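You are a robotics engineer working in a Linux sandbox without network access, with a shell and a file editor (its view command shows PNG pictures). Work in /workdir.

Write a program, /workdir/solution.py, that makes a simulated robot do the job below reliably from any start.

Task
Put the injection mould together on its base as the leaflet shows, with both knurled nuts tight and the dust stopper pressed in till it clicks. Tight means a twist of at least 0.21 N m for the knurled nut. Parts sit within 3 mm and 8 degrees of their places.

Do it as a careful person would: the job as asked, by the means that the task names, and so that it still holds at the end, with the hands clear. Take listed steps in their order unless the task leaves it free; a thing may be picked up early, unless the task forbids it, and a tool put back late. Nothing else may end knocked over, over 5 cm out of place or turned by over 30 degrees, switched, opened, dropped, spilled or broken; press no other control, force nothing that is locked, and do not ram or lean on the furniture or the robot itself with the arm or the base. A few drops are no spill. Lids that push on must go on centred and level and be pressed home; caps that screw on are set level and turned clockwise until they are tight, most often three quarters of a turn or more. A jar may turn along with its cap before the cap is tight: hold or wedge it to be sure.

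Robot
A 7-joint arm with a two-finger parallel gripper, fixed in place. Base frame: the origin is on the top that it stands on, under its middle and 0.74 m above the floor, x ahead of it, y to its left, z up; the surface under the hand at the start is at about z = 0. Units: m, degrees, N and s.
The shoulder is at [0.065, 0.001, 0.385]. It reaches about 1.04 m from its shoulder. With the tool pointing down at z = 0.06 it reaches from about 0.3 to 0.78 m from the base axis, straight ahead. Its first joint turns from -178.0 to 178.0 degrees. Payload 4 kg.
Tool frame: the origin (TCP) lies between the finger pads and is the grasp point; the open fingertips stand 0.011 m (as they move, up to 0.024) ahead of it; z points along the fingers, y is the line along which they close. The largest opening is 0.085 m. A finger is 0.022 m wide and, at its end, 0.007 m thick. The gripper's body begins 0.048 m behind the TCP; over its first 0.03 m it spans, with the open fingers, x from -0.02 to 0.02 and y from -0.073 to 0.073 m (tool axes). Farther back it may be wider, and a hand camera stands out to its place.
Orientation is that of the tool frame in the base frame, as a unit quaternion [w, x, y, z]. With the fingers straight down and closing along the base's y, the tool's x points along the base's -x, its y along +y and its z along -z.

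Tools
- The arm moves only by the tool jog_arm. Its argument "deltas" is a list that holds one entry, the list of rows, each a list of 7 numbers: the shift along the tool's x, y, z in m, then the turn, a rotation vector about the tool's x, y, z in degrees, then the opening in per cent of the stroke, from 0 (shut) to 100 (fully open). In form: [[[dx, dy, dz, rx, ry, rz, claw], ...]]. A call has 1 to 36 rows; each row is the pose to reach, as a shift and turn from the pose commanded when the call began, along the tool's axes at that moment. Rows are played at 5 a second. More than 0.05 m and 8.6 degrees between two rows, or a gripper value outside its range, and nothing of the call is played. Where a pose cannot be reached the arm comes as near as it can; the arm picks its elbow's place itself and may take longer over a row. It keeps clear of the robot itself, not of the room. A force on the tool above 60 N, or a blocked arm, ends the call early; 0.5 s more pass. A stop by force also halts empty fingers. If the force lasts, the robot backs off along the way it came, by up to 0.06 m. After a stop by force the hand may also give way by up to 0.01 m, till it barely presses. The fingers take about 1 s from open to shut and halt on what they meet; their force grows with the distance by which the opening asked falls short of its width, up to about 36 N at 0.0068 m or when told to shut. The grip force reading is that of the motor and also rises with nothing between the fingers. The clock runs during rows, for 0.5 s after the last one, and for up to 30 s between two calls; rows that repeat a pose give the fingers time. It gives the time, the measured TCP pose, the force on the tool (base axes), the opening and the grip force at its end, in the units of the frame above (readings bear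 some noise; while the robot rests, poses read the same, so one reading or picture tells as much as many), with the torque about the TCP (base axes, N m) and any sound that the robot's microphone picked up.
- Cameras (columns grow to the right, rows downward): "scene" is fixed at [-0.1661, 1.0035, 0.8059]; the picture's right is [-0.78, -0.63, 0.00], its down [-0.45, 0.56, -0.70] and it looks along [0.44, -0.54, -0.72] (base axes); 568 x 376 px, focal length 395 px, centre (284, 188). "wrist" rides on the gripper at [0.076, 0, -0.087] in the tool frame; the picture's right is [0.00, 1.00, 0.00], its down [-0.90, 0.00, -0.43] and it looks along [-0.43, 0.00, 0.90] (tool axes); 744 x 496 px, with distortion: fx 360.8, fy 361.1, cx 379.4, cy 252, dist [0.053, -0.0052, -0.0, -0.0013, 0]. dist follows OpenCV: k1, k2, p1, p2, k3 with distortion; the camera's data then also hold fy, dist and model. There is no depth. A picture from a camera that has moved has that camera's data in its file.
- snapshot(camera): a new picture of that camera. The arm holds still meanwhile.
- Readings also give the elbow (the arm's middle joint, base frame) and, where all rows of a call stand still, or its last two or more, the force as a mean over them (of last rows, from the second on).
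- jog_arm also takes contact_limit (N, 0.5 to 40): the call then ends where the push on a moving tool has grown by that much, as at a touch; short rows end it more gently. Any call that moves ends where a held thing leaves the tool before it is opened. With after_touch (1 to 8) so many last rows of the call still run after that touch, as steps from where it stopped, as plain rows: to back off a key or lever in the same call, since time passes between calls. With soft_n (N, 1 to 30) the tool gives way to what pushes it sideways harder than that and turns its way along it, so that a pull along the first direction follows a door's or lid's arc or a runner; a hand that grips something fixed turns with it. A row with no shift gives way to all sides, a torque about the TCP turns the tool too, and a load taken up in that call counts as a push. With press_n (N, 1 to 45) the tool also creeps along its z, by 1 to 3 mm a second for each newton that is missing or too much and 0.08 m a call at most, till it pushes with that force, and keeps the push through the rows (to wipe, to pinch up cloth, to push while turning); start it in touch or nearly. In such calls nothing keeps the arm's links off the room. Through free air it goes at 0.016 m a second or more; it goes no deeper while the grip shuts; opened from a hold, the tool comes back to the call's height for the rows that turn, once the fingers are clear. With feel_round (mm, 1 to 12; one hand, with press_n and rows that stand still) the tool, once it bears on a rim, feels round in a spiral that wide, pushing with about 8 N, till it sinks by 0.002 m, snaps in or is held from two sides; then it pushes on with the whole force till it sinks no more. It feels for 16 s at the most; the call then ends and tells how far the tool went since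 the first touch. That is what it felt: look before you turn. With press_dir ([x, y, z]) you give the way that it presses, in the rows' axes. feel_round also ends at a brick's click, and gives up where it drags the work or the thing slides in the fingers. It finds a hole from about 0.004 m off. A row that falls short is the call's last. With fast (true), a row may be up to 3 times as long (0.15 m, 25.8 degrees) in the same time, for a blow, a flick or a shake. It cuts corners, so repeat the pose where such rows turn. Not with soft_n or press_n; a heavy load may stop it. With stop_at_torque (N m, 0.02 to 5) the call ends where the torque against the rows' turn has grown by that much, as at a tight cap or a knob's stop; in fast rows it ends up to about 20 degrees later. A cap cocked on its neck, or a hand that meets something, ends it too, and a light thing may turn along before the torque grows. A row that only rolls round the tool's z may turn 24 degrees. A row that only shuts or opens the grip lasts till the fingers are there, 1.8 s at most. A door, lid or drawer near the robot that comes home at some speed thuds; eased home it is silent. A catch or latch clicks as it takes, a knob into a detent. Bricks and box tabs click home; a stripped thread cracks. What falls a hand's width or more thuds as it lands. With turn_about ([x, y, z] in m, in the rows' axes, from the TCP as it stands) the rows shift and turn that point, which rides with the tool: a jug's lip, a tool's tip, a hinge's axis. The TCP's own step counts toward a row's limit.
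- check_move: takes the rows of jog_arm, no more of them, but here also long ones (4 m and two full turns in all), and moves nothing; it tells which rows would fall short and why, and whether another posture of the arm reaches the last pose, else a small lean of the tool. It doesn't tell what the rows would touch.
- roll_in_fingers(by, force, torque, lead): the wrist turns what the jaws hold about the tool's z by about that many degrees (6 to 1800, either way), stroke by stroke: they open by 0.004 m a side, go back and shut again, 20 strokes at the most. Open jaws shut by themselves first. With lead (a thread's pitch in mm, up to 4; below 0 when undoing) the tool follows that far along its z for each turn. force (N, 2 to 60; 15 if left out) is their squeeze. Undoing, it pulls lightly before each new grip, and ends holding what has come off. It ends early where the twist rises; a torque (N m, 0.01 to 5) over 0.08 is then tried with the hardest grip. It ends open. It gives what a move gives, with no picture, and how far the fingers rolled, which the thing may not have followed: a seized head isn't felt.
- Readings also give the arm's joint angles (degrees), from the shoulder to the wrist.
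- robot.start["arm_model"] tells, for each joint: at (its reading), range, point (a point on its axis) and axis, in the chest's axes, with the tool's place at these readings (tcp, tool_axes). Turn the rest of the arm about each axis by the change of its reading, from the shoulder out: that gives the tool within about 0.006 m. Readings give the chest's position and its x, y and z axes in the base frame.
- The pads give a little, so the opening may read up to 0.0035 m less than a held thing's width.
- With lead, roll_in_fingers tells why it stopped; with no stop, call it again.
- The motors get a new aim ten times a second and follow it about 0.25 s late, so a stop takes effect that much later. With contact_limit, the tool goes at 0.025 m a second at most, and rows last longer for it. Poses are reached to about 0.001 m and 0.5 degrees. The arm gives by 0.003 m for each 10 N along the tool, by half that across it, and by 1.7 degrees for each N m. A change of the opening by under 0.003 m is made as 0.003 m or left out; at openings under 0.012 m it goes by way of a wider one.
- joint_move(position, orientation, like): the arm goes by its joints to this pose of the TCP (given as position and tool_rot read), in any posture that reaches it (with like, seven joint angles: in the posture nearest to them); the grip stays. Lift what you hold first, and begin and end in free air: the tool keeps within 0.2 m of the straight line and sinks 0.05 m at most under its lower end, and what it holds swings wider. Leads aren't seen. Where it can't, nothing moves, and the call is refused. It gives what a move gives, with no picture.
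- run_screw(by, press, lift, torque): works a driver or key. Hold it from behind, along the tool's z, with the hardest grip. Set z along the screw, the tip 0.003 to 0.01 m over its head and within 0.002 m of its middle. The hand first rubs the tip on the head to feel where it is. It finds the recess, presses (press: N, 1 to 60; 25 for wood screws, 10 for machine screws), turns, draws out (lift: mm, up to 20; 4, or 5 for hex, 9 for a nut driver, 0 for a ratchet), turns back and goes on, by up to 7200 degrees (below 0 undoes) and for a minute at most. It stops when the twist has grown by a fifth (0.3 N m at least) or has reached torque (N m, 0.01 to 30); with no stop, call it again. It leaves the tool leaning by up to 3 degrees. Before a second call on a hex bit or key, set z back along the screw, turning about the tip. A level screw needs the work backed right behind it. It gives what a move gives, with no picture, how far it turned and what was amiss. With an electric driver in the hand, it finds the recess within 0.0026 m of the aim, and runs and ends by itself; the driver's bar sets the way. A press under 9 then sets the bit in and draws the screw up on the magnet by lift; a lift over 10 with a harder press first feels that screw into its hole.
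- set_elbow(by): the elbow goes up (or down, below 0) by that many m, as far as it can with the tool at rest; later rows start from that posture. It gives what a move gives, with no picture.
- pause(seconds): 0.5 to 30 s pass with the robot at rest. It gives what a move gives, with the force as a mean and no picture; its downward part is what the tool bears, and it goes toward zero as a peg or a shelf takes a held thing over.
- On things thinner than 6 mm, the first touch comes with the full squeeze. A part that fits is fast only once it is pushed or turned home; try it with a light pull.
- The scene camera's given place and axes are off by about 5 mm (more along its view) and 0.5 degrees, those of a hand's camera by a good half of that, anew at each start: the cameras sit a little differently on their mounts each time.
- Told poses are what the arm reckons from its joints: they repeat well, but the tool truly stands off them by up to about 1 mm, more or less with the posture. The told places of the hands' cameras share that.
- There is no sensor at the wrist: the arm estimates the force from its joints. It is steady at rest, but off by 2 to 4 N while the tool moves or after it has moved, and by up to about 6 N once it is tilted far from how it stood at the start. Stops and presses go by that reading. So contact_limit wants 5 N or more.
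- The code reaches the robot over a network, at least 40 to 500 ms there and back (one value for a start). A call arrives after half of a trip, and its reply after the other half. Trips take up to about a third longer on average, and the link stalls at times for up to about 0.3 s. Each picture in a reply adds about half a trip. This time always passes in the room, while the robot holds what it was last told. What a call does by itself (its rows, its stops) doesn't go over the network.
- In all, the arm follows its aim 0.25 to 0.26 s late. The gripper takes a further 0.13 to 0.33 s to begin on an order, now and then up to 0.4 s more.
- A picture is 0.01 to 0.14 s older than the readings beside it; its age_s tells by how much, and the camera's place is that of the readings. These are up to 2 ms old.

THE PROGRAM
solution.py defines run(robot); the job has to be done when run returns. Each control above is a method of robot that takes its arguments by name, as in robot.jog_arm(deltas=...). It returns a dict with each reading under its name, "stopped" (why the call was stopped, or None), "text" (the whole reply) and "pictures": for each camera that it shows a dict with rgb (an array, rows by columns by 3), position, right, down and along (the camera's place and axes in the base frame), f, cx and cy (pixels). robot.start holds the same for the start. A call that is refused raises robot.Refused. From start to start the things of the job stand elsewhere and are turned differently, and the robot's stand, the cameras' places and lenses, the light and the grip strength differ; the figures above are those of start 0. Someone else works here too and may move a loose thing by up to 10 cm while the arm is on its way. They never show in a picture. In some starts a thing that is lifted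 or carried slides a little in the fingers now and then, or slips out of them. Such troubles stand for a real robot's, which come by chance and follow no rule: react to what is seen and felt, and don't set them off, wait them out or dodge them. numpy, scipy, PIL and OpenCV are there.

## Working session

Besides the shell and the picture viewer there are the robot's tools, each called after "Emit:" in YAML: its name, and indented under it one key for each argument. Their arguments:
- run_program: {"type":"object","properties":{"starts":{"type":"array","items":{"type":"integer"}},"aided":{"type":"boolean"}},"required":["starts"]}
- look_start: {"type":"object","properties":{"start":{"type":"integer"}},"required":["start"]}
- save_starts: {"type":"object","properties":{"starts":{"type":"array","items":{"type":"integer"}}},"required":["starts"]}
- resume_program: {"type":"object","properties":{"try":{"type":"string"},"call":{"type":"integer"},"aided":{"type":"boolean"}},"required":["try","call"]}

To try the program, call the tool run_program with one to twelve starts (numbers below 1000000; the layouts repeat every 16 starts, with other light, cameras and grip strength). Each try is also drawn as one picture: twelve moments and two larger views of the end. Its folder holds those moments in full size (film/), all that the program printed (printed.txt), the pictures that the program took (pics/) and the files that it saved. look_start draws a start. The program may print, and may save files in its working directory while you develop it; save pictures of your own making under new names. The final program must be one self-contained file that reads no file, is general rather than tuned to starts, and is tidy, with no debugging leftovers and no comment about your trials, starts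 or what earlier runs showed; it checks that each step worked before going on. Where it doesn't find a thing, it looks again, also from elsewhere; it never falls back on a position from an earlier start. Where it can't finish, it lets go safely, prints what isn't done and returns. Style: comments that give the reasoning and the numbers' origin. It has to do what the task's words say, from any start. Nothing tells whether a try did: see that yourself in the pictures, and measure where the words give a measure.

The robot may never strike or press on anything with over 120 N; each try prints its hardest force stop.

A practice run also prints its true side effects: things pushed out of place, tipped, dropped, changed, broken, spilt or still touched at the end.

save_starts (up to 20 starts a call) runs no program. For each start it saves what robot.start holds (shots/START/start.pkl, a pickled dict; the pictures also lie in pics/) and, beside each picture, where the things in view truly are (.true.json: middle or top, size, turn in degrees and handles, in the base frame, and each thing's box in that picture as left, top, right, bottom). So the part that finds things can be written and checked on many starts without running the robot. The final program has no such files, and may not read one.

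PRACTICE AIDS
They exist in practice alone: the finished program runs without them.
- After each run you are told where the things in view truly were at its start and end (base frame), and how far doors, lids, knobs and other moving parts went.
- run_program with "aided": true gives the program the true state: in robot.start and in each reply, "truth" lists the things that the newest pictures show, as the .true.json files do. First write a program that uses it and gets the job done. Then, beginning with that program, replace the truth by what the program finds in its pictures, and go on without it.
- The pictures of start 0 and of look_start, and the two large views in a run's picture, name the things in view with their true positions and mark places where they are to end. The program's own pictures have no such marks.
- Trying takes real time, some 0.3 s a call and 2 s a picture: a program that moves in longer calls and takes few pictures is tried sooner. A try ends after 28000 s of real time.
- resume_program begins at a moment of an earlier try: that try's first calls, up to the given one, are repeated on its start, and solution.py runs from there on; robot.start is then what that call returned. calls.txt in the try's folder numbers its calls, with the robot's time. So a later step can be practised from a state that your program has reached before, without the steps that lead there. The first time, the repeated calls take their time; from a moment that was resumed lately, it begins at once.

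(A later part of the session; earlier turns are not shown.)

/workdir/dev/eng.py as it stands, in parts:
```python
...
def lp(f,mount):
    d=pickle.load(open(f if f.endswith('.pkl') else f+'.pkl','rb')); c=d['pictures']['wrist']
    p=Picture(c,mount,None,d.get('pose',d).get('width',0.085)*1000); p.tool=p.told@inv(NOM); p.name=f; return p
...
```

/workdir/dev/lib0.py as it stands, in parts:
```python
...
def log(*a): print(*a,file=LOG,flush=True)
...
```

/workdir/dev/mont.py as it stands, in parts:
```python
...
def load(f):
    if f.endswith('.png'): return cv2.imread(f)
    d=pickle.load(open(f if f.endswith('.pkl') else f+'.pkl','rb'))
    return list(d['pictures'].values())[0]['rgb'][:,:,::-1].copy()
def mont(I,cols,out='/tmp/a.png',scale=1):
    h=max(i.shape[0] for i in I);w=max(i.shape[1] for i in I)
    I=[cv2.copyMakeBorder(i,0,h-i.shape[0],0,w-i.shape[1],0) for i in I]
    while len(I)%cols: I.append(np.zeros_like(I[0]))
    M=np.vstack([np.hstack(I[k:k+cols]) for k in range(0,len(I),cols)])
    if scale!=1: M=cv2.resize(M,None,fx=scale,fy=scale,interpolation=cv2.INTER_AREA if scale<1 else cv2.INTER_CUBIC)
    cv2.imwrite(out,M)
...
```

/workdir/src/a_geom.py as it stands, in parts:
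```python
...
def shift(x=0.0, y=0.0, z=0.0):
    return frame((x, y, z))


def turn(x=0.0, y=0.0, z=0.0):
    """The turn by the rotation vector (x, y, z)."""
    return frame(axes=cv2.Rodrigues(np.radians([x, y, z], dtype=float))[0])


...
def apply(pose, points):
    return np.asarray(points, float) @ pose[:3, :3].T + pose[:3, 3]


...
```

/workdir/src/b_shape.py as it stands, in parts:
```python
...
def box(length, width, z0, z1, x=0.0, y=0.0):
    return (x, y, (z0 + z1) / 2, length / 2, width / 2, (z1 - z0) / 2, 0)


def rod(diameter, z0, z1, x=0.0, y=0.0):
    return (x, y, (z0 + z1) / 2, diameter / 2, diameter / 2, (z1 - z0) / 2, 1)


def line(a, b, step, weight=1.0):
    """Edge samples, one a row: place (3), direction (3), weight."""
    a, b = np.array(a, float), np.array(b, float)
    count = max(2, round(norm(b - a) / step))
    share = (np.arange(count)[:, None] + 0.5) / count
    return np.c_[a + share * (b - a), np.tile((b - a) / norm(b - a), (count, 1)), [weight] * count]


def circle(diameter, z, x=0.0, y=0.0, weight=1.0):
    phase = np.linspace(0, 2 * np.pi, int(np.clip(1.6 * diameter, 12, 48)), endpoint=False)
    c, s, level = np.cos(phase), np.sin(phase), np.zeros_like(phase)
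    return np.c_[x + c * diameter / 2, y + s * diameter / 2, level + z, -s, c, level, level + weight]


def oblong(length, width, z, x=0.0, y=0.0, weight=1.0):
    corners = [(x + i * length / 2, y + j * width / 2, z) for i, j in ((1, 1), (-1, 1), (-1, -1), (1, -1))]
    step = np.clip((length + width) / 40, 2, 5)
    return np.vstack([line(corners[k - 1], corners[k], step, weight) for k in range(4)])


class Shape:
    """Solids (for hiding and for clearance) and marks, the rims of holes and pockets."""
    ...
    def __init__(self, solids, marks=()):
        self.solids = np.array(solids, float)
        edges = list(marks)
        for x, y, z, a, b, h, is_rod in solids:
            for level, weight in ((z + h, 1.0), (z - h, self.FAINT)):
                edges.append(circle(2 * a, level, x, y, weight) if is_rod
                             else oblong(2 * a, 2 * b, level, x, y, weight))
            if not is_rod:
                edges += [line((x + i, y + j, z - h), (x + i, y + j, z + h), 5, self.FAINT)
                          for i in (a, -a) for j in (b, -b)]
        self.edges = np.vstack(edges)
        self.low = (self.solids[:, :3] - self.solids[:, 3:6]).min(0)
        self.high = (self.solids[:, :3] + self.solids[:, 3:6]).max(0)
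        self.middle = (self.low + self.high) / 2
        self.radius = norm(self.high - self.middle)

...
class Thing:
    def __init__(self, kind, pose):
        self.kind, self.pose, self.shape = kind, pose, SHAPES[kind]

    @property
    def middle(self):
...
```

```bash
cd /workdir; cat src/c_parts.py src/d_hand.py src/e_fit.py; cat dev/eng.py dev/lib0.py dev/e3.py
```

```text
# ---------------------------------------------------------------------------------------------
# The parts, as measured with the hand's camera. Each stands on z = 0, long side along x.
# ---------------------------------------------------------------------------------------------
POSTS, GUIDES = (-70, 70), (-44, 44)
PINS = [(x, y) for x in (-20, 20) for y in (-11, 11)]
RACK_HOLES = (-110, -70, -30, 10)


def make_shapes(D):
  g = D.get
  return {
    "base": Shape([box(g('bl',206), g('bw',90), 0, g('bh',16))]
                  + [rod(g('pd',12), g('bh',16), g('ph',106), x*g('px',70)/70) for x in POSTS]
                  + [rod(g('sd',8), g('ph',106), g('sh',120), x*g('px',70)/70) for x in POSTS]
                  + [rod(g('gd',8), g('bh',16), g('gh',62), x*g('gx',44)/44) for x in GUIDES]
                  + [rod(g('hd',10), g('bh',16), g('hh',20), x*g('hx',95), y*g('hy',37)) for x in (-1, 1) for y in (-1, 1)]),
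    "rack": Shape([box(g('kl',260), g('kw',44), 0, g('kh',24))], [circle(g('k1',12.6), g('kh',24), x+g('kx',0)) for x in RACK_HOLES]
                  + [circle(g('k2',12.6), g('kh',24), g('kx2',60)), circle(g('k3',8), g('kh',24), g('kx3',112))]),
    "spacer": Shape([box(26, 56, 0, 52)], [circle(g('sp',12.6), 52)]),
    "ejector": Shape([box(110, 56, 0, 12)], [circle(g('e1',8.6), 12, x*g('ex',44)/44) for x in GUIDES]
                     + [circle(g('e2',12.6), 12, x*g('epx',20)/20, y*g('epy',11)/11) for x, y in PINS]
                     + [circle(g('e2',12.6), g('ez',7), x, y, 0.3)[:0] for x, y in PINS]),
    "pin": Shape([rod(12, 0, 5), rod(g('nd',6), 5, g('nh',74))], [circle(g('nt',4.5), 76)]),
    "retainer": Shape([box(110, 56, 0, 10)], [circle(g('r1',8.6), 10, x) for x in GUIDES]
                      + [circle(g('r2',7), 10, x, y) for x, y in PINS]),
    "spring": Shape([rod(g('so',16), 0, g('sl',29))], [circle(g('si',9), g('sl',29))]),
    "core": Shape([box(166, 56, 0, 20)], [circle(g('c1',12.6), 20, x*g('cx',70)/70) for x in POSTS]
                  + [oblong(g('cl',26.6), g('cw',40.6), 20, x) for x in (-20, 20)]+[circle(g('c2',7), g('cz',10), x, y) for x, y in PINS]),
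    "insert": Shape([box(26, 40, 0, g('iz',10)), box(g('il',20), g('iw',34), g('iz',10), 20)], [circle(g('ih',7), 20, 0, y) for y in (-11, 11)]),
    "cavity": Shape([box(166, 56, 0, 18)], [circle(g('v1',12.6), 18, x) for x in POSTS] + [circle(g('v2',12.6), 18)]),
    "nut": Shape([rod(g('uo',29.6), 0, 16)], [circle(g('ui',8.6), 16)]),
    "bush": Shape([rod(g('b1',12), 0, g('bz',16)), rod(26, g('bz',16), 34)], [circle(g('b2',7.5), 34)]),
    "ring": Shape([rod(52, 0, 12)], [circle(g('gi',26.6), 12)]),
    "stopper": Shape([rod(g('t1',7), 0, g('tz',8)), rod(g('t2',18), g('tz',8), g('th',20))]),
  }
SHAPES = make_shapes({})


# ---------------------------------------------------------------------------------------------
# The hand, in the tool frame, as measured in side views.
# ---------------------------------------------------------------------------------------------
def fingertip(opening):
    """How far the fingertips stand ahead of the TCP: they swing on links 57 mm long."""
    return np.sqrt(57.15 ** 2 - (opening / 2 - 5.2) ** 2) - 32.3


WRIST = [rod(78, -330, -103),
         box(24, 36, -122, -85, x=-43),    # fitting opposite the camera
         box(34, 30, -115, -86, x=82),     # camera
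         box(32, 12, -126, -103, x=54),    # its bracket
         box(46, 94, -172, -140, x=58)]    # housing on the wrist


def gripper_solids(opening):
    tip, inner = fingertip(opening), opening / 2
    solids = [box(39, 60, -103, -48), box(39, 146, -95, -62)]
    for side in (1, -1):
        solids += [box(22, 7.5, tip - 7, tip, y=side * (inner + 3.75)),
                   box(22, 13, tip - 40, tip - 7, y=side * (inner + 6.5)),
                   box(30, 32, tip - 56, tip - 39, y=side * (inner + 15.5)),
                   box(39, 80 - inner / 2, -64, tip - 50, y=side * (36 + inner / 4))]
    return solids


# ---------------------------------------------------------------------------------------------
# Pictures, and fitting the shapes' edges to them.
# ---------------------------------------------------------------------------------------------
class Mount:
    """Where the camera truly sits, from where it is told to sit."""

    def __init__(self):
        self.error = np.eye(4)


class Picture:
    def __init__(self, data, mount=None, tool=None, opening=85.0):
        self.rgb = np.asarray(data["rgb"], np.float32)
        axes = Rotation.from_matrix(np.c_[data["right"], data["down"], data["along"]]).as_matrix()
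        self.told = frame(1000 * np.array(data["position"]), axes)
        self.mount = mount or Mount()
        self.focal = np.array([data["f"], data.get("fy", data["f"])])
        self.centre = np.array([data["cx"], data["cy"]])
        self.lens = np.array(data.get("dist", np.zeros(5)), float)
        self.size = np.array(self.rgb.shape[1::-1])
        self.tool, self.hand = tool, Shape(gripper_solids(opening))

    @property
    def pose(self):
        return self.told @ self.mount.error

    @property
    def eye(self):
        return self.pose[:3, 3]

    def project(self, points):
        local = apply(inv(self.pose), points)
        # Points behind the camera or far to its side are sent well out of the picture.
        x, y = np.moveaxis(np.clip(local[..., :2] / np.maximum(local[..., 2:], 1e-3), -1.6, 1.6), -1, 0)
        k1, k2, p1, p2, k3 = self.lens
        r = x * x + y * y
        gain = 1 + r * (k1 + r * (k2 + r * k3))
        return self.centre + self.focal * np.stack([x * gain + 2 * p1 * x * y + p2 * (r + 2 * x * x),
                                                    y * gain + 2 * p2 * x * y + p1 * (r + 2 * y * y)], -1)

    def rays(self, pixels):
        flat = (np.array(pixels, float).reshape(-1, 1, 2) - self.centre) / self.focal
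        flat = cv2.undistortPoints(flat, np.eye(3), self.lens).reshape(-1, 2)
        return np.c_[flat, np.ones(len(flat))] @ self.pose[:3, :3].T

    def on_level(self, pixels, z=0.0):
        rays = self.rays(pixels)
        return self.eye + rays * (z - self.eye[2]) / np.minimum(rays[:, 2:], -1e-3)

    def sample(self, pixels, image=None):
        pixels = np.asarray(pixels, np.float32)
        return cv2.remap(self.rgb if image is None else image, pixels[..., 0], pixels[..., 1],
                         cv2.INTER_LINEAR, borderMode=cv2.BORDER_REPLICATE)

    def sees(self, points, others=()):
        """Which points are in the picture and hidden neither by the hand nor by other things."""
        pixels = self.project(points)
        seen = ((pixels > 4) & (pixels < self.size - 5)).all(1)
        if self.tool is not None:
            into = inv(self.tool)
            seen &= ~self.hand.hides(apply(into, points), apply(into, self.eye), 1.0)
        for other in others:
            into = inv(other.pose)
            seen &= ~other.shape.hides(apply(into, points), apply(into, self.eye), -0.1)
        return seen

    def find_edges(self, thing, reach, others):
        """Looks across each edge of the thing, reach pixels either way, for a step in colour.

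        Returns the edge points, the pixels per mm that they move across the edge, how many
        pixels off the step lies, how clear it is (0 to 1) and the points' own weights.
        """
        edges = thing.shape.outline(apply(inv(thing.pose), self.eye))
        points = apply(thing.pose, edges[:, :3])
        seen = self.sees(points, others)
        edges, points = edges[seen], points[seen]
        if not len(points):
            return points, points, np.zeros(0), np.zeros(0), np.zeros(0)
        pixels = self.project(points)
        slope = np.stack([self.project(points + 0.1 * axis) - pixels for axis in np.eye(3)], 2) / 0.1
        along = np.einsum("nij,nj->ni", slope, edges[:, 3:6] @ thing.pose[:3, :3].T)
        along /= norm(along)[:, None] + 1e-9
        across = along[:, ::-1] * (1, -1)
        steps = np.arange(-reach - 1.5, reach + 1.6, 0.5)
        track = pixels[:, None] + steps[:, None] * across[:, None]
        colour = sum(self.sample(track + k * along[:, None]) for k in (-1, 0, 1)) / 3
        change = norm(colour[:, 4:] - colour[:, :-4] + colour[:, 3:-1] - colour[:, 1:-3])
        steps = steps[2:-2]
        # Steps count by their share of the brightness there, so dark parts do as well as bright.
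        contrast = change / (norm(colour[:, 2:-2]) + 60)
        peak = (change[:, 1:-1] >= change[:, :-2]) & (change[:, 1:-1] >= change[:, 2:])
        clear = (contrast ** 2 / (contrast ** 2 + 0.12 ** 2))[:, 1:-1] * peak
        merit = clear * contrast[:, 1:-1] ** 0.3 * np.exp(-0.7 * (steps[1:-1] / reach) ** 2)
        best, rows = merit.argmax(1), np.arange(len(points))
        before, at, after = (change[rows, best + k] for k in range(3))
        between = np.clip((after - before) / (4 * at - 2 * before - 2 * after + 1e-6), -0.5, 0.5)
        return (points, np.einsum("ni,nij->nj", across, slope), steps[best + 1] + 0.5 * between,
                clear[rows, best], edges[:, 6])


def near_line_of_sight(thing, others, eye):
    """Those of the other things that may stand between the eye and the thing."""
    way = eye - thing.middle
    found = []
    for other in others:
        off = other.middle - thing.middle
        miss = norm(off - way * np.clip(off @ way / (way @ way), 0, 1))
        if other is not thing and miss < other.shape.radius + thing.shape.radius:
            found.append(other)
    return found


def fit(things, pictures, play, others=(), reaches=(5, 4, 3, 2, 2, 1.5), axes=None, mount=None):
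    """Moves the things till their edges lie on those in the pictures (robust Gauss-Newton).

    play: how far each may be off, as standard deviations along and about x, y, z of the base
    frame or of the given axes. With mount, the camera's seat on the hand is fitted as well.
    Returns, for each thing, the share of its visible edges that were found, and their number.
    """
    axes = np.eye(3) if axes is None else axes
    spread = np.tile(play, len(things)).astype(float)
    if mount:
        spread = np.r_[spread, 5, 5, 5, 0.6, 0.6, 0.6]  # twice the error that the task states
    moved = np.zeros(len(spread))
    for reach in reaches:
        rows, offs, weights, owners, nominal = [], [], [], [], []
        for picture, (k, thing) in itertools.product(pictures, enumerate(things)):
            hiding = near_line_of_sight(thing, {*others, *things}, picture.eye)
            points, slope, off, clear, weight = picture.find_edges(thing, reach, hiding)
            row = np.zeros((len(points), len(spread)))
            spin = np.radians(np.cross(points - thing.middle, slope))
            row[:, 6 * k:6 * k + 6] = np.c_[slope @ axes, spin @ axes]
            if mount:
                camera = picture.pose[:3, :3]
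                spin = np.radians(np.cross(points - picture.eye, slope))
                row[:, -6:] = -np.c_[slope @ camera, spin @ camera]
            rows.append(row)
            offs.append(off)
            weights.append(clear * weight)
            nominal.append(weight)
            owners.append(np.full(len(points), k))
        rows, offs, weights, owners, nominal = map(np.concatenate, (rows, offs, weights, owners, nominal))
        step = np.zeros(len(spread))
        for scale in np.array([1.0, 0.6, 0.4, 0.3, 0.3]) * reach:
            weight = weights / (1 + ((offs - rows @ step) / scale) ** 2) ** 2
            step = np.linalg.solve(rows.T @ (rows * weight[:, None]) + np.diag(spread ** -2),
                                   rows.T @ (weight * offs) - moved * spread ** -2)
        moved += step
        for k, thing in enumerate(things):
            slide, spin = axes @ step[6 * k:6 * k + 3], axes @ step[6 * k + 3:6 * k + 6]
            thing.pose = shift(*(thing.middle + slide)) @ turn(*spin) @ shift(*-thing.middle) @ thing.pose
        if mount:
            mount.error = mount.error @ shift(*step[-6:-3]) @ turn(*step[-3:])
    found = weights * np.exp(-((offs - rows @ step) / 1.0) ** 2)
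    return [(found[owners == k].sum() / (nominal[owners == k].sum() + 3), nominal[owners == k].sum())
            for k in range(len(things))]
import glob,pickle,sys,os
for _f in sorted(glob.glob('/workdir/src/[a-z]_*.py')): exec(compile(open(_f).read(),_f,'exec'))
sys.path.insert(0,'/workdir/dev')
from mont import mont
np.set_printoptions(precision=2,suppress=True,linewidth=200)
NOM=frame((75.5,0.8,-85.6),Rotation.from_matrix(np.c_[[0,1,0],[-0.9026,0,-0.4304],[-0.4304,0,0.9026]]).as_matrix())
def lp(f,mount):
    d=pickle.load(open(f if f.endswith('.pkl') else f+'.pkl','rb')); c=d['pictures']['wrist']
    p=Picture(c,mount,None,d.get('pose',d).get('width',0.085)*1000); p.tool=p.told@inv(NOM); p.name=f; return p
def T(kind,x,y,yaw=0,z=0): return Thing(kind,shift(x,y,z)@turn(z=yaw))
def draw(p,things,others=(),s=2,box=None,gamma=0.75):
    im=(255*(p.rgb[:,:,::-1]/255)**gamma).astype(np.uint8); im=cv2.resize(im,None,fx=s,fy=s,interpolation=cv2.INTER_CUBIC); U=[]
    for t in things:
        e=t.shape.outline(apply(inv(t.pose),p.eye)); P=apply(t.pose,e[:,:3]); ok=p.sees(P,[o for o in {*things,*others} if o is not t])
        uv=p.project(P[ok]); U.append(uv)
        for u in uv: cv2.circle(im,tuple(((u+.5)*s*16-8).astype(int)),int(16*max(1,s/3)),(0,255,0),-1,cv2.LINE_AA,4)
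    if box and len(np.vstack(U)):
        U=np.vstack(U); lo=np.maximum(U.min(0)-12,0)*s; hi=(U.max(0)+12)*s
        im=im[int(lo[1]):int(hi[1]),int(lo[0]):int(hi[0])]; k=box/max(im.shape[:2]); im=cv2.resize(im,None,fx=k,fy=k,interpolation=cv2.INTER_AREA)
    return im
import numpy as np, cv2, pickle
from scipy.spatial.transform import Rotation as Rot
LOG=open('log.txt','w')
def log(*a): print(*a,file=LOG,flush=True)
np.set_printoptions(precision=4,suppress=True,linewidth=200)
def q2R(q): return Rot.from_quat([q[1],q[2],q[3],q[0]]).as_matrix()
def R2q(R):
    x,y,z,w=Rot.from_matrix(R).as_quat(); return [w,x,y,z]
def Rz(a): return Rot.from_euler('z',a,degrees=True).as_matrix()
def Ry(a): return Rot.from_euler('y',a,degrees=True).as_matrix()
def Rx(a): return Rot.from_euler('x',a,degrees=True).as_matrix()
DOWN=np.diag([-1.,1,-1])
def down(yaw,pitch=0): return Rz(yaw)@Ry(-pitch)@DOWN   # pitch>0: fingers point away from the camera side
class Arm:
    def __init__(s,robot):
        s.r=robot; s.last=robot.start
        s.p=np.array(robot.start['position']); s.R=q2R(robot.start['tool_rot']); s.g=100; s.n=0
    def rows(s,p,R,g,step=0.045,ang=8):
        d=s.R.T@(np.array(p)-s.p); rv=Rot.from_matrix(s.R.T@R).as_rotvec(degrees=True)
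        n=int(max(1,np.ceil(np.linalg.norm(d)/step),np.ceil(np.linalg.norm(rv)/ang)))
        return [[*(d*k/n),*(rv*k/n),g] for k in range(1,n+1)]
    def go(s,p=None,R=None,g=None,hold=2,**kw):
        p=s.p if p is None else np.array(p,float)
        R=s.R if R is None else R; g=s.g if g is None else g
        step=kw.pop('step',0.045)
        rows=s.rows(p,R,g,step); rows+=[rows[-1]]*hold
        rows=[[float(v) for v in r] for r in rows]
        s.last=s.r.jog_arm(deltas=[rows[:36]],**kw); s.g=g
        s.p,s.R=p,R
        s.report()
        if s.last['stopped']: s.sync()
        return s.last
    def sync(s): s.p=np.array(s.last['position']); s.R=q2R(s.last['tool_rot'])
    def report(s):
        l=s.last
        log('t',l['time'],'p',np.array(l['position']),'err mm',(np.array(l['position'])-s.p)*1000,'deg',Rot.from_matrix(q2R(l['tool_rot'])@s.R.T).as_rotvec(degrees=True).round(2),'F',l['ft_force'],'w',l['width'],l['grasp_force'],'q',l['joint angles'],l['stopped'] or '')
    def snap(s,name,cam='wrist'):
        r=s.r.snapshot(camera=cam); r['pose']=s.last
        pickle.dump(r,open(f'{name}.pkl','wb'))
        return r
CAM=np.array([0.076,0,-0.087]); ALONG=np.array([-0.4304,0,0.9026])
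def view(target,dist,yaw,pitch):
    R=down(yaw,pitch); c=np.array(target)-R@ALONG*dist
    return c-R@CAM,R
AX=np.array([0.06,0,0])
NAT=np.diag([1.,-1,-1])   # camera on the far side
def polar(p,R):
    d=np.array(p)-AX; a=np.degrees(np.arctan2(d[1],d[0])); Q=Rz(-a)@R
    z=Q[:,2]; ax=np.cross([0,0,-1.],z); s=np.linalg.norm(ax)
    sw=ax/s*np.degrees(np.arctan2(s,-z[2])) if s>1e-9 else np.zeros(3)
    T=Rot.from_rotvec(-sw,degrees=True).as_matrix()@Q
    tw=np.degrees(np.arctan2(T[1,0],T[0,0]))
    return np.array([np.hypot(d[0],d[1]),a,d[2],sw[0],sw[1],tw])
def unpolar(v):
    r,a,z,sx,sy,tw=v
    return AX+Rz(a)@[r,0,z], Rz(a)@Rot.from_rotvec([sx,sy,0],degrees=True).as_matrix()@Rz(tw)@NAT
def travel(s,p,R,g=None,hold=2):
    g=s.g if g is None else g
    a,b=polar(s.p,s.R),polar(p,R)
    n=1
    while True:
        P=[unpolar(a+(b-a)*k/n) for k in range(n+1)]
        if all(np.linalg.norm(u[0]-v[0])<0.046 and Rot.from_matrix(u[1].T@v[1]).magnitude()<np.radians(8) for u,v in zip(P,P[1:])): break
        n+=1
    P=P[1:]+[P[-1]]*hold
    while P:
        C,P=P[:20],P[20:]
        rows=[[float(x) for x in (*(s.R.T@(u-s.p)),*Rot.from_matrix(s.R.T@V).as_rotvec(degrees=True),g)] for u,V in C]
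        s.last=s.r.jog_arm(deltas=[rows]); s.p,s.R=C[-1]; s.g=g
        if s.last['stopped'] or 'short' in s.last['text']: log(s.last['text']); s.report(); s.sync(); return
    s.report()
    if np.linalg.norm(s.p-s.last['position'])>0.004: log(s.last['text']); s.sync()
Arm.travel=travel
def run(robot):
    a=Arm(robot)
    c=robot.start['pictures']['scene']
    mid=c['position']-c['along']*c['position'][2]/c['along'][2]
    az=np.degrees(np.arctan2(mid[1],mid[0]-0.06)); log(mid,az)
    a.go([a.p[0],a.p[1],0.36])
    k=0
    for d in (-70,-35,0,35,70):
        A=np.clip(az+d,-100,100)
        a.travel(*unpolar([0.33,A,0.31,0,-10,0])); a.snap(f's{k}'); k+=1
    for d in (56,28,0,-28,-56):
        A=np.clip(az+d,-100,100)
        a.travel(*unpolar([0.56,A,0.34,0,-35,0])); a.snap(f's{k}'); k+=1
    pickle.dump(robot.start,open('start.pkl','wb'))
```

View /workdir/start0/pics/000_scene.png

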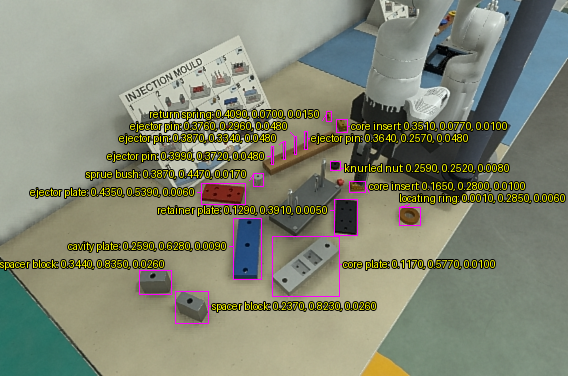

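```bash
cd /workdir; cat dev/mont.py dev/crop.py dev/rect.py; ls runs/008_start0 runs/008_start0/* shots/0 shots/0/pics | head -80; python -c "
import json;d=json.load(open('shots/0/pics/000_scene.true.json'));print(json.dumps(d)[:3500])"; python -c "
import pickle;d=pickle.load(open('shots/0/start.pkl','rb'));print({k:(v if k!='pictures' else '') for k,v in d.items()})"
```

```text
import sys,cv2,pickle,numpy as np
def load(f):
    if f.endswith('.png'): return cv2.imread(f)
    d=pickle.load(open(f if f.endswith('.pkl') else f+'.pkl','rb'))
    return list(d['pictures'].values())[0]['rgb'][:,:,::-1].copy()
def mont(I,cols,out='/tmp/a.png',scale=1):
    h=max(i.shape[0] for i in I);w=max(i.shape[1] for i in I)
    I=[cv2.copyMakeBorder(i,0,h-i.shape[0],0,w-i.shape[1],0) for i in I]
    while len(I)%cols: I.append(np.zeros_like(I[0]))
    M=np.vstack([np.hstack(I[k:k+cols]) for k in range(0,len(I),cols)])
    if scale!=1: M=cv2.resize(M,None,fx=scale,fy=scale,interpolation=cv2.INTER_AREA if scale<1 else cv2.INTER_CUBIC)
    cv2.imwrite(out,M)
if __name__=='__main__':
    mont([load(f) for f in sys.argv[3:]],int(sys.argv[1]),scale=float(sys.argv[2]))
import sys,cv2,pickle,numpy as np
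def cam(f):
    d=pickle.load(open(f if f.endswith('.pkl') else f+'.pkl','rb')); return list(d['pictures'].values())[0]
def proj(c,P):
    d=np.atleast_2d(P)-c['position']; z=d@c['along']; x=d@c['right']/z; y=d@c['down']/z
    if 'dist' in c:
        k1,k2,p1,p2,k3=c['dist']; r=x*x+y*y; s=1+k1*r+k2*r*r
        x,y=x*s+2*p1*x*y+p2*(r+2*x*x),y*s+p1*(r+2*y*y)+2*p2*x*y
    return np.c_[c['cx']+c['f']*x,c['cy']+c.get('fy',c['f'])*y]
def crop(f,P,half,out=370):
    c=cam(f); u,v=proj(c,np.array(P))[0]; s=out/(2*half)
    M=np.array([[s,0,out/2-s*u],[0,s,out/2-s*v]])
    return cv2.warpAffine(c['rgb'][:,:,::-1],M,(out,out),flags=cv2.INTER_CUBIC)
import sys; sys.path.insert(0,'/workdir/dev')
from crop import *; from mont import mont
def rect(f,c0,yaw,z,w,h,s=5,grid=True):
    c=cam(f); U,V=np.meshgrid(np.arange(int(w*s))/s-w/2,h/2-np.arange(int(h*s))/s); a=np.radians(yaw)
    P=np.c_[(c0[0]+U*np.cos(a)-V*np.sin(a)).ravel(),(c0[1]+U*np.sin(a)+V*np.cos(a)).ravel(),np.full(U.size,z)]/1000
    uv=proj(c,P).reshape(*U.shape,2).astype('f4')
    im=cv2.remap(c['rgb'][:,:,::-1].copy(),uv[...,0],uv[...,1],cv2.INTER_CUBIC); im=(255*(im/255.)**0.7).astype(np.uint8)
    o=im.copy()
    if grid:
      for u in range(-200,201,10): cv2.line(o,(int((u+w/2)*s),0),(int((u+w/2)*s),9999),(0,0,255) if u%50==0 else (255,200,0),1); cv2.line(o,(0,int((h/2-u)*s)),(9999,int((h/2-u)*s)),(0,0,255) if u%50==0 else (255,200,0),1)
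    return cv2.addWeighted(im,.7,o,.3,0)
runs/008_start0/calls.txt
runs/008_start0/film.png
runs/008_start0/log.txt
runs/008_start0/printed.txt
runs/008_start0/s0.pkl
runs/008_start0/s1.pkl
runs/008_start0/s2.pkl
runs/008_start0/s3.pkl
runs/008_start0/s4.pkl
runs/008_start0/s5.pkl
runs/008_start0/s6.pkl
runs/008_start0/s7.pkl
runs/008_start0/s8.pkl
runs/008_start0/s9.pkl
runs/008_start0/solution.py
runs/008_start0/start.pkl

runs/008_start0:
calls.txt
film
film.png
log.txt
pics
printed.txt
s0.pkl
s1.pkl
s2.pkl
s3.pkl
s4.pkl
s5.pkl
s6.pkl
s7.pkl
s8.pkl
s9.pkl
solution.py
start.pkl

runs/008_start0/film:
00_0s.png
01_0s.png
02_6s.png
03_6s.png
04_12s.png
05_12s.png
06_19s.png
07_19s.png
08_25s.png
09_25s.png
10_28s.png
11_28s.png

runs/008_start0/pics:
000_scene.json
000_scene.png
000_wrist.json
000_wrist.png
005_wrist.json
005_wrist.png
007_wrist.json
007_wrist.png
010_wrist.json
010_wrist.png
012_wrist.json
012_wrist.png
014_wrist.json
014_wrist.png
017_wrist.json
017_wrist.png
019_wrist.json
019_wrist.png
021_wrist.json
021_wrist.png
024_wrist.json
024_wrist.png
026_wrist.json
026_wrist.png

shots/0:
pics
start.pkl
{"time_s": 0.0, "things": [{"name": "ejector plate", "centre": [0.435, 0.539, 0.006], "size": [0.11, 0.056, 0.012], "yaw": 32.0, "tilt": 0, "foot_top_z": [0.0, 0.012], "box": [201, 183, 245, 204]}, {"name": "retainer plate", "centre": [0.129, 0.391, 0.005], "size": [0.11, 0.056, 0.01], "yaw": 122.0, "tilt": 0, "foot_top_z": [0.0, 0.01], "box": [334, 199, 357, 235]}, {"name": "core plate", "centre": [0.117, 0.577, 0.01], "size": [0.166, 0.056, 0.02], "yaw": -98.0, "tilt": 0, "foot_top_z": [0.0, 0.02], "box": [272, 236, 339, 296]}, {"name": "cavity plate", "centre": [0.259, 0.628, 0.009], "size": [0.166, 0.056, 0.018], "yaw": 129.0, "tilt": 0, "foot_top_z": [0.0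, 0.018], "box": [233, 218, 261, 279]}, {"name": "ejector pin", "centre": [0.399, 0.372, 0.048], "size": [0.012, 0.012, 0.076], "yaw": -107.0, "tilt": 0, "foot_top_z": [0.01, 0.086], "box": [271, 146, 273, 164]}, {"name": "ejector pin", "centre": [0.387, 0.334, 0.048], "size": [0.012, 0.012, 0.076], "yaw": -107.0, "tilt": 0, "foot_top_z": [0.01, 0.086], "box": [283, 141, 285, 159]}, {"name": "ejector pin", "centre": [0.376, 0.296, 0.048], "size": [0.012, 0.012, 0.076], "yaw": -107.0, "tilt": 0, "foot_top_z": [0.01, 0.086], "box": [294, 136, 296, 154]}, {"name": "ejector pin", "centre": [0.364, 0.257, 0.048], "size": [0.012, 0.012, 0.076], "yaw": -107.0, "tilt": 0, "foot_top_z": [0.01, 0.086], "box": [304, 131, 307, 149]}, {"name": "spacer block", "centre": [0.237, 0.823, 0.026], "size": [0.026, 0.056, 0.052], "yaw": -75.0, "tilt": 0, "foot_top_z": [0.0, 0.052], "box": [175, 291, 208, 323]}, {"name": "core insert", "centre": [0.165, 0.28, 0.01], "size": [0.026, 0.04, 0.02], "yaw": 136.0, "tilt": 0, "foot_top_z": [0.0, 0.02], "box": [349, 181, 365, 192]}, {"name": "spacer block", "centre": [0.344, 0.835, 0.026], "size": [0.026, 0.056, 0.052], "yaw": 131.0, "tilt": 0, "foot_top_z": [0.0, 0.052], "box": [139, 270, 171, 294]}, {"name": "return spring", "centre": [0.409, 0.07, 0.015], "size": [0.016, 0.016, 0.029], "yaw": 104.0, "tilt": 0, "foot_top_z": [0.0, 0.029], "box": [326, 111, 331, 121]}, {"name": "core insert", "centre": [0.351, 0.077, 0.01], "size": [0.026, 0.04, 0.02], "yaw": 54.0, "tilt": 0, "foot_top_z": [0.0, 0.02], "box": [336, 119, 347, 132]}, {"name": "sprue bush", "centre": [0.387, 0.447, 0.017], "size": [0.026, 0.026, 0.034], "yaw": 36.0, "tilt": 0, "foot_top_z": [0.0, 0.034], "box": [253, 173, 263, 186]}, {"name": "locating ring", "centre": [0.001, 0.285, 0.006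], "size": [0.052, 0.052, 0.012], "yaw": -67.0, "tilt": 0, "foot_top_z": [0.0, 0.012], "box": [399, 207, 420, 225]}, {"name": "knurled nut", "centre": [0.259, 0.252, 0.008], "size": [0.03, 0.03, 0.016], "yaw": -126.0, "tilt": 0, "foot_top_z": [0.0, 0.016], "box": [330, 161, 340, 170]}]}
{'stopped': None, 'text': 'time: 0.0\nposition: [0.0336, 0.5127, 0.3321]\ntool_rot: [0.0, 0.0, 1.0, 0.0]\nft_force: [0.0, 0.0, 0.0]\nwrist_torque: [0.0, 0.0, 0.0]\nwidth: 0.0852\ngrasp_force: 0.1\njoint angles: [96.1, 30.9, 5.6, 78.5, -3.0, 70.8, 89.7]\nelbow: [0.0421, 0.2161, 0.7449]\nchest position: [0.0001, -0.0, 0.3848]\nchest axes: [[1.0, 0.0, 0.0], [0.0, 1.0, 0.0], [0.0, 0.0, 1.0]]', 'time': 0.0, 'position': [0.0336, 0.5127, 0.3321], 'tool_rot': [0.0, 0.0, 1.0, 0.0], 'ft_force': [0.0, 0.0, 0.0], 'wrist_torque': [0.0, 0.0, 0.0], 'width': 0.0852, 'grasp_force': 0.1, 'joint angles': [96.1, 30.9, 5.6, 78.5, -3.0, 70.8, 89.7], 'elbow': [0.0421, 0.2161, 0.7449], 'chest position': [0.0001, -0.0, 0.3848], 'chest axes': [[1.0, 0.0, 0.0], [0.0, 1.0, 0.0], [0.0, 0.0, 1.0]], 'pictures': '', 'arm_model': {'at': [96.14, 30.92, 5.57, 78.45, -3.05, 70.78, 89.69], 'range': [[-175.0, 175.0], [-126.0, 126.0], [-175.0, 175.0], [2.0, 145.0], [-175.0, 175.0], [-117.0, 117.0], [-175.0, 175.0]], 'point': [[0.06, 0.0, -0.1283], [0.0653, 0.0006, 0.0], [0.0601, 0.1087, 0.1805], [0.0422, 0.2161, 0.3607], [0.0346, 0.4127, 0.2917], [0.0338, 0.5127, 0.2568], [0.0335, 0.5127, 0.0894]], 'axis': [[0.0, 0.0, 1.0], [-0.9943, -0.107, 0.0], [0.055, -0.5109, -0.8579], [-0.9985, -0.0237, -0.0499], [0.006, -0.9442, 0.3293], [-1.0, -0.0062, 0.0003], [0.0003, 0.0002, 1.0]], 'slides': [False, False, False, False, False, False, False], 'tcp': [0.0335, 0.5127, -0.0527], 'tool_axes': [[-1.0, -0.0008, 0.0003], [-0.0008, 1.0, -0.0002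], [-0.0003, -0.0002, -1.0]]}}
```

```bash
cd /workdir; python dev/mont.py 3 0.62 runs/008_start8/s{0,1,2,3,4,5,6,7,8}; cat runs/008_start8/log.txt | cut -c1-220 | head -14
```

```text
[0.4481 0.0383 0.    ] 5.638692767891345
t 1.2 p [0.5223 0.1495 0.36  ] err mm [ 0.1 -0.1  0. ] deg [0. 0. 0.] F [1.5, 1.9, 0.9] w 0.0851 0.0 q [-7.7, 32.5, -43.2, 79.9, 22.3, 76.3, 143.7] 
t 9.4 p [ 0.2031 -0.2971  0.3097] err mm [ 0.3108  0.4084 -0.3   ] deg [-0.19 -0.18 -0.04] F [1.0, 0.7, -0.6] w 0.0851 0.0 q [-48.4, 3.1, 17.1, 124.4, -1.7, 42.5, 2.2] 
t 11.9 p [ 0.348  -0.1617  0.3103] err mm [0.3901 0.104  0.3   ] deg [-0.22  0.1   0.15] F [2.0, 1.8, -0.9] w 0.0851 0.0 q [-29.0, 3.5, 0.4, 123.6, 0.2, 42.8, 0.1] 
t 14.4 p [0.3884 0.0332 0.3102] err mm [-0.0032  0.7759  0.2   ] deg [ 0.08  0.24 -0.11] F [0.8, 1.2, 1.0] w 0.0851 0.2 q [-9.7, 4.2, -16.0, 123.1, 1.7, 43.1, -1.8] 
t 17.0 p [0.3099 0.2151 0.3101] err mm [-0.5144  0.1754  0.1   ] deg [ 0.13 -0.11  0.02] F [0.9, 0.8, 0.2] w 0.0851 0.0 q [10.1, 4.9, -32.3, 123.0, 4.3, 42.8, -4.2] 
t 19.5 p [0.1413 0.3193 0.3102] err mm [-0.5518 -0.3878  0.2   ] deg [ 0.13 -0.07  0.01] F [2.5, 1.0, 1.2] w 0.0851 0.1 q [28.1, 7.3, -51.3, 122.5, 9.1, 43.2, -9.1] 
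t 22.3 p [0.3258 0.4929 0.3403] err mm [-0.2168  0.117   0.3   ] deg [-0.07  0.15 -0.09] F [1.6, -0.1, 3.8] w 0.0851 0.0 q [39.2, 21.2, -29.3, 108.0, 33.0, 21.0, -29.7] 
t 25.0 p [0.5261 0.3101 0.34  ] err mm [-0.1265 -0.1142  0.    ] deg [0.12 0.1  0.32] F [1.7, 1.7, 0.7] w 0.0851 0.1 q [15.4, 20.2, -23.3, 108.4, 25.9, 19.3, -23.0] 
t 27.7 p [0.6174 0.0551 0.3404] err mm [0.1097 0.0772 0.4   ] deg [-0.06  0.16  0.24] F [2.5, 3.0, 1.1] w 0.0851 0.0 q [-9.2, 19.7, -18.9, 108.2, 21.1, 19.2, -18.7] 
t 30.5 p [ 0.5779 -0.2135  0.3401] err mm [ 0.0102 -0.4503  0.1   ] deg [ 0.11 -0.01  0.15] F [2.1, 3.2, 0.1] w 0.0851 0.2 q [-32.2, 19.1, -12.3, 108.6, 13.5, 18.2, -12.0] 
t 33.2 p [ 0.4173 -0.4306  0.3395] err mm [ 0.0513  0.6463 -0.5   ] deg [ 0.24 -0.18  0.22] F [1.1, 3.3, -3.4] w 0.0851 0.0 q [-57.6, 18.8, -8.8, 108.7, 8.5, 17.9, -7.5] 
```

View /tmp/a.png

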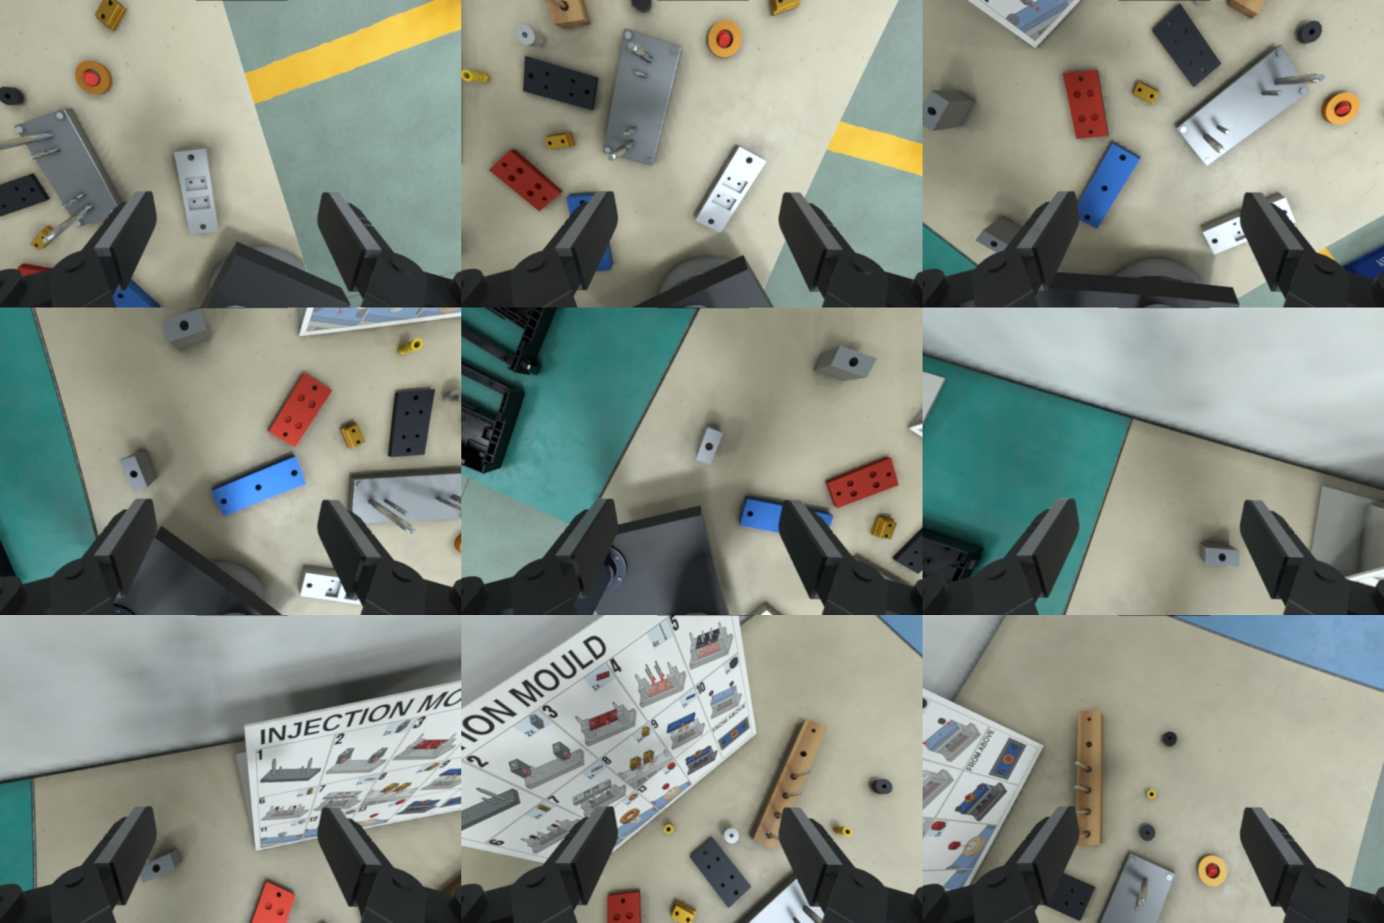

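```bash
cd /workdir; python - <<'E'
import re
s=open('src/b_shape.py').read()
s=s.replace('''        edges = list(marks)
        for x, y, z, a, b, h, is_rod in solids:
            for level, weight in ((z + h, 1.0), (z - h, self.FAINT)):
                edges.append(circle(2 * a, level, x, y, weight) if is_rod
                             else oblong(2 * a, 2 * b, level, x, y, weight))
            if not is_rod:
                edges += [line((x + i, y + j, z - h), (x + i, y + j, z + h), 5, self.FAINT)
                          for i in (a, -a) for j in (b, -b)]
        self.edges = np.vstack(edges)
''','''        self.cages = []
        for x, y, z, a, b, h, is_rod in solids:
            edges = [circle(2 * a, level, x, y, weight) if is_rod else oblong(2 * a, 2 * b, level, x, y, weight)
                     for level, weight in ((z + h, 1.0), (z - h, self.FAINT))]
            if not is_rod:
                edges += [line((x + i, y + j, z - h), (x + i, y + j, z + h), 5, self.FAINT)
                          for i in (a, -a) for j in (b, -b)]
            self.cages.append(np.vstack(edges))
        self.edges = np.vstack([*self.cages, *marks])
        self.points = np.vstack(self.cages)[:, :3]
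''')
s=s.replace('''        self.kind, self.pose, self.shape = kind, pose, SHAPES[kind]
''','''        self.kind, self.pose, self.shape = kind, pose, SHAPES[kind]
        self.merit = 0.0
''')
open('src/b_shape.py','w').write(s)
E
cat > src/c_parts.py <<'E'


# ---------------------------------------------------------------------------------------------
# The parts, as measured with the hand's camera. Each stands on z = 0, long side along x.
# ---------------------------------------------------------------------------------------------
POSTS, GUIDES, POCKETS = (-70, 70), (-44, 44), (-20, 20)
PINS = [(x, y) for x in POCKETS for y in (-11, 11)]
RACK_HOLES = (-110, -70, -30, 10)

SHAPES = {
    "base": Shape([box(205, 90, 0, 18)]
                  + [rod(12, 18, 107, x) for x in POSTS] + [rod(6.4, 107, 120.5, x) for x in POSTS]
                  + [rod(8, 18, 68, x) for x in GUIDES]
                  + [rod(10.7, 18, 21.5, x, y) for x in (-93.2, 93.2) for y in (-36, 36)]),
    "rack": Shape([box(260, 44, 0, 24)],
                  [circle(12.8, 24, x) for x in (*RACK_HOLES, 60)] + [circle(7.9, 24, 112)]),
    "spacer": Shape([box(26, 56, 0, 52)], [circle(12.8, 52)]),
    "ejector": Shape([box(110, 56, 0, 12)],
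                     [circle(8.8, 12, x) for x in GUIDES] + [circle(12.6, 12, x, y) for x, y in PINS]),
    "pin": Shape([rod(12, 0, 5), rod(6, 5, 73), rod(4.2, 73, 76)]),
    "retainer": Shape([box(110, 56, 0, 10)],
                      [circle(8.8, 10, x) for x in GUIDES] + [circle(7.1, 10, x, y) for x, y in PINS]),
    "spring": Shape([rod(16, 0, 29.2)], [circle(8.8, 29.2)]),
    "core": Shape([box(166, 56, 0, 20)],
                  [circle(12.6, 20, x) for x in POSTS] + [oblong(26.8, 40.8, 20, x) for x in POCKETS]),
    "insert": Shape([box(26, 40, 0, 11), box(20.6, 35, 11, 20)], [circle(7.2, 20, 0, y) for y in (-11, 11)]),
    "cavity": Shape([box(166, 56, 0, 18)], [circle(12.6, 18, x) for x in (0, *POSTS)]),
    "nut": Shape([rod(29.7, 0, 16)], [circle(8.5, 16)]),
    "bush": Shape([rod(12, 0, 18), rod(26, 18, 34)], [circle(7.6, 34)]),
    "ring": Shape([rod(52, 0, 12)], [circle(26.9, 12)]),
    "stopper": Shape([rod(7, 0, 8), rod(19.7, 8, 20)]),
    "leaflet": Shape([box(420, 297, -1, 0)]),
    # The robot's own foot, column, plate, pole and first link.
    "stand": Shape([rod(240, 0, 15), rod(210, 15, 73), box(210, 346, 73, 103, 16, 43),
                    rod(60, 103, 900, -55, 168), rod(130, 103, 450, 60, 0)]),
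}


def resting(kind, tip_x=0.0, tip_y=0.0):
    """The pose of a part that is tipped so and rests on the table with its middle over the origin."""
    shape, tipped = SHAPES[kind], turn(tip_x, tip_y)
    x, y, _ = apply(tipped, shape.middle)
    return shift(-x, -y, -apply(tipped, shape.points)[:, 2].min()) @ tipped


# How each kind can come to rest. A headed part also lies on its head's rim and its other end.
RESTS = {kind: [resting(kind, *tip) for tip in tips] for kind, tips in {
    "base": [()], "rack": [()], "ejector": [()], "retainer": [()], "core": [()], "cavity": [()],
    "ring": [()], "leaflet": [(60, 0)],
    "spacer": [(), (90, 0), (0, 90)],
    "insert": [(), (90, 0), (0, 90), (180, 0)],
    "pin": [(), (0, 93)],
    "spring": [(), (0, 90)],
    "nut": [(), (0, 90)],
    "bush": [(), (0, 69), (0, 90), (0, 180)],
    "stopper": [(), (0, 20), (0, 52), (0, 90), (0, 180)],
}.items()}
ROUND = ("pin", "spring", "nut", "bush", "ring", "stopper")
E
cat > dev/m1.py <<'E'
exec(open('/workdir/dev/eng.py').read())
def feats(p):
    L=np.log(cv2.GaussianBlur(p.rgb,(0,0),0.9)+8)
    return np.dstack([L[...,0]-L[...,1],L[...,2]-L[...,1],L[...,1]])
def fam(F):
    a,b,l=np.moveaxis(F,2,0)
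    return dict(table=(abs(a)<0.06)&(abs(b)<0.07),grey=(b>0.07)&(a>-0.22)&(a<0.05)&(l>-1.1),black=(l<-0.55)&(b>0.05)&(abs(a)<0.3),
      wood=(a>0.09)&(a<0.45)&(b>-0.42)&(b<-0.08),yellow=(b<-0.36)&(a<0.55)&(a>-0.15),red=a>0.55,blue=(a<-0.3)&(b>0.4))
COL=dict(table=(60,60,60),grey=(220,220,220),black=(200,0,200),wood=(0,100,200),yellow=(0,255,255),red=(0,0,255),blue=(255,100,0))
I=[]
for f in sys.argv[1:]:
    p=lp('runs/'+f,None); F=feats(p)
    m=(abs(F[...,0]-0.05)<0.12)&(abs(F[...,1]+0.17)<0.12)
    t=np.median(F[m],0); print(t)
    im=np.zeros((*F.shape[:2],3),np.uint8)
    for k,v in fam(F-t).items(): im[v]=COL[k]
    I+=[p.rgb[:,:,::-1].astype(np.uint8),im]
mont(I,2,scale=0.9)
E
python dev/m1.py 008_start8/s7 008_start15/s2 008_start0/s1
```

```text
[ 0.01 -0.12  5.19]
[ 0.05 -0.15  5.03]
[ 0.06 -0.19  5.03]
```

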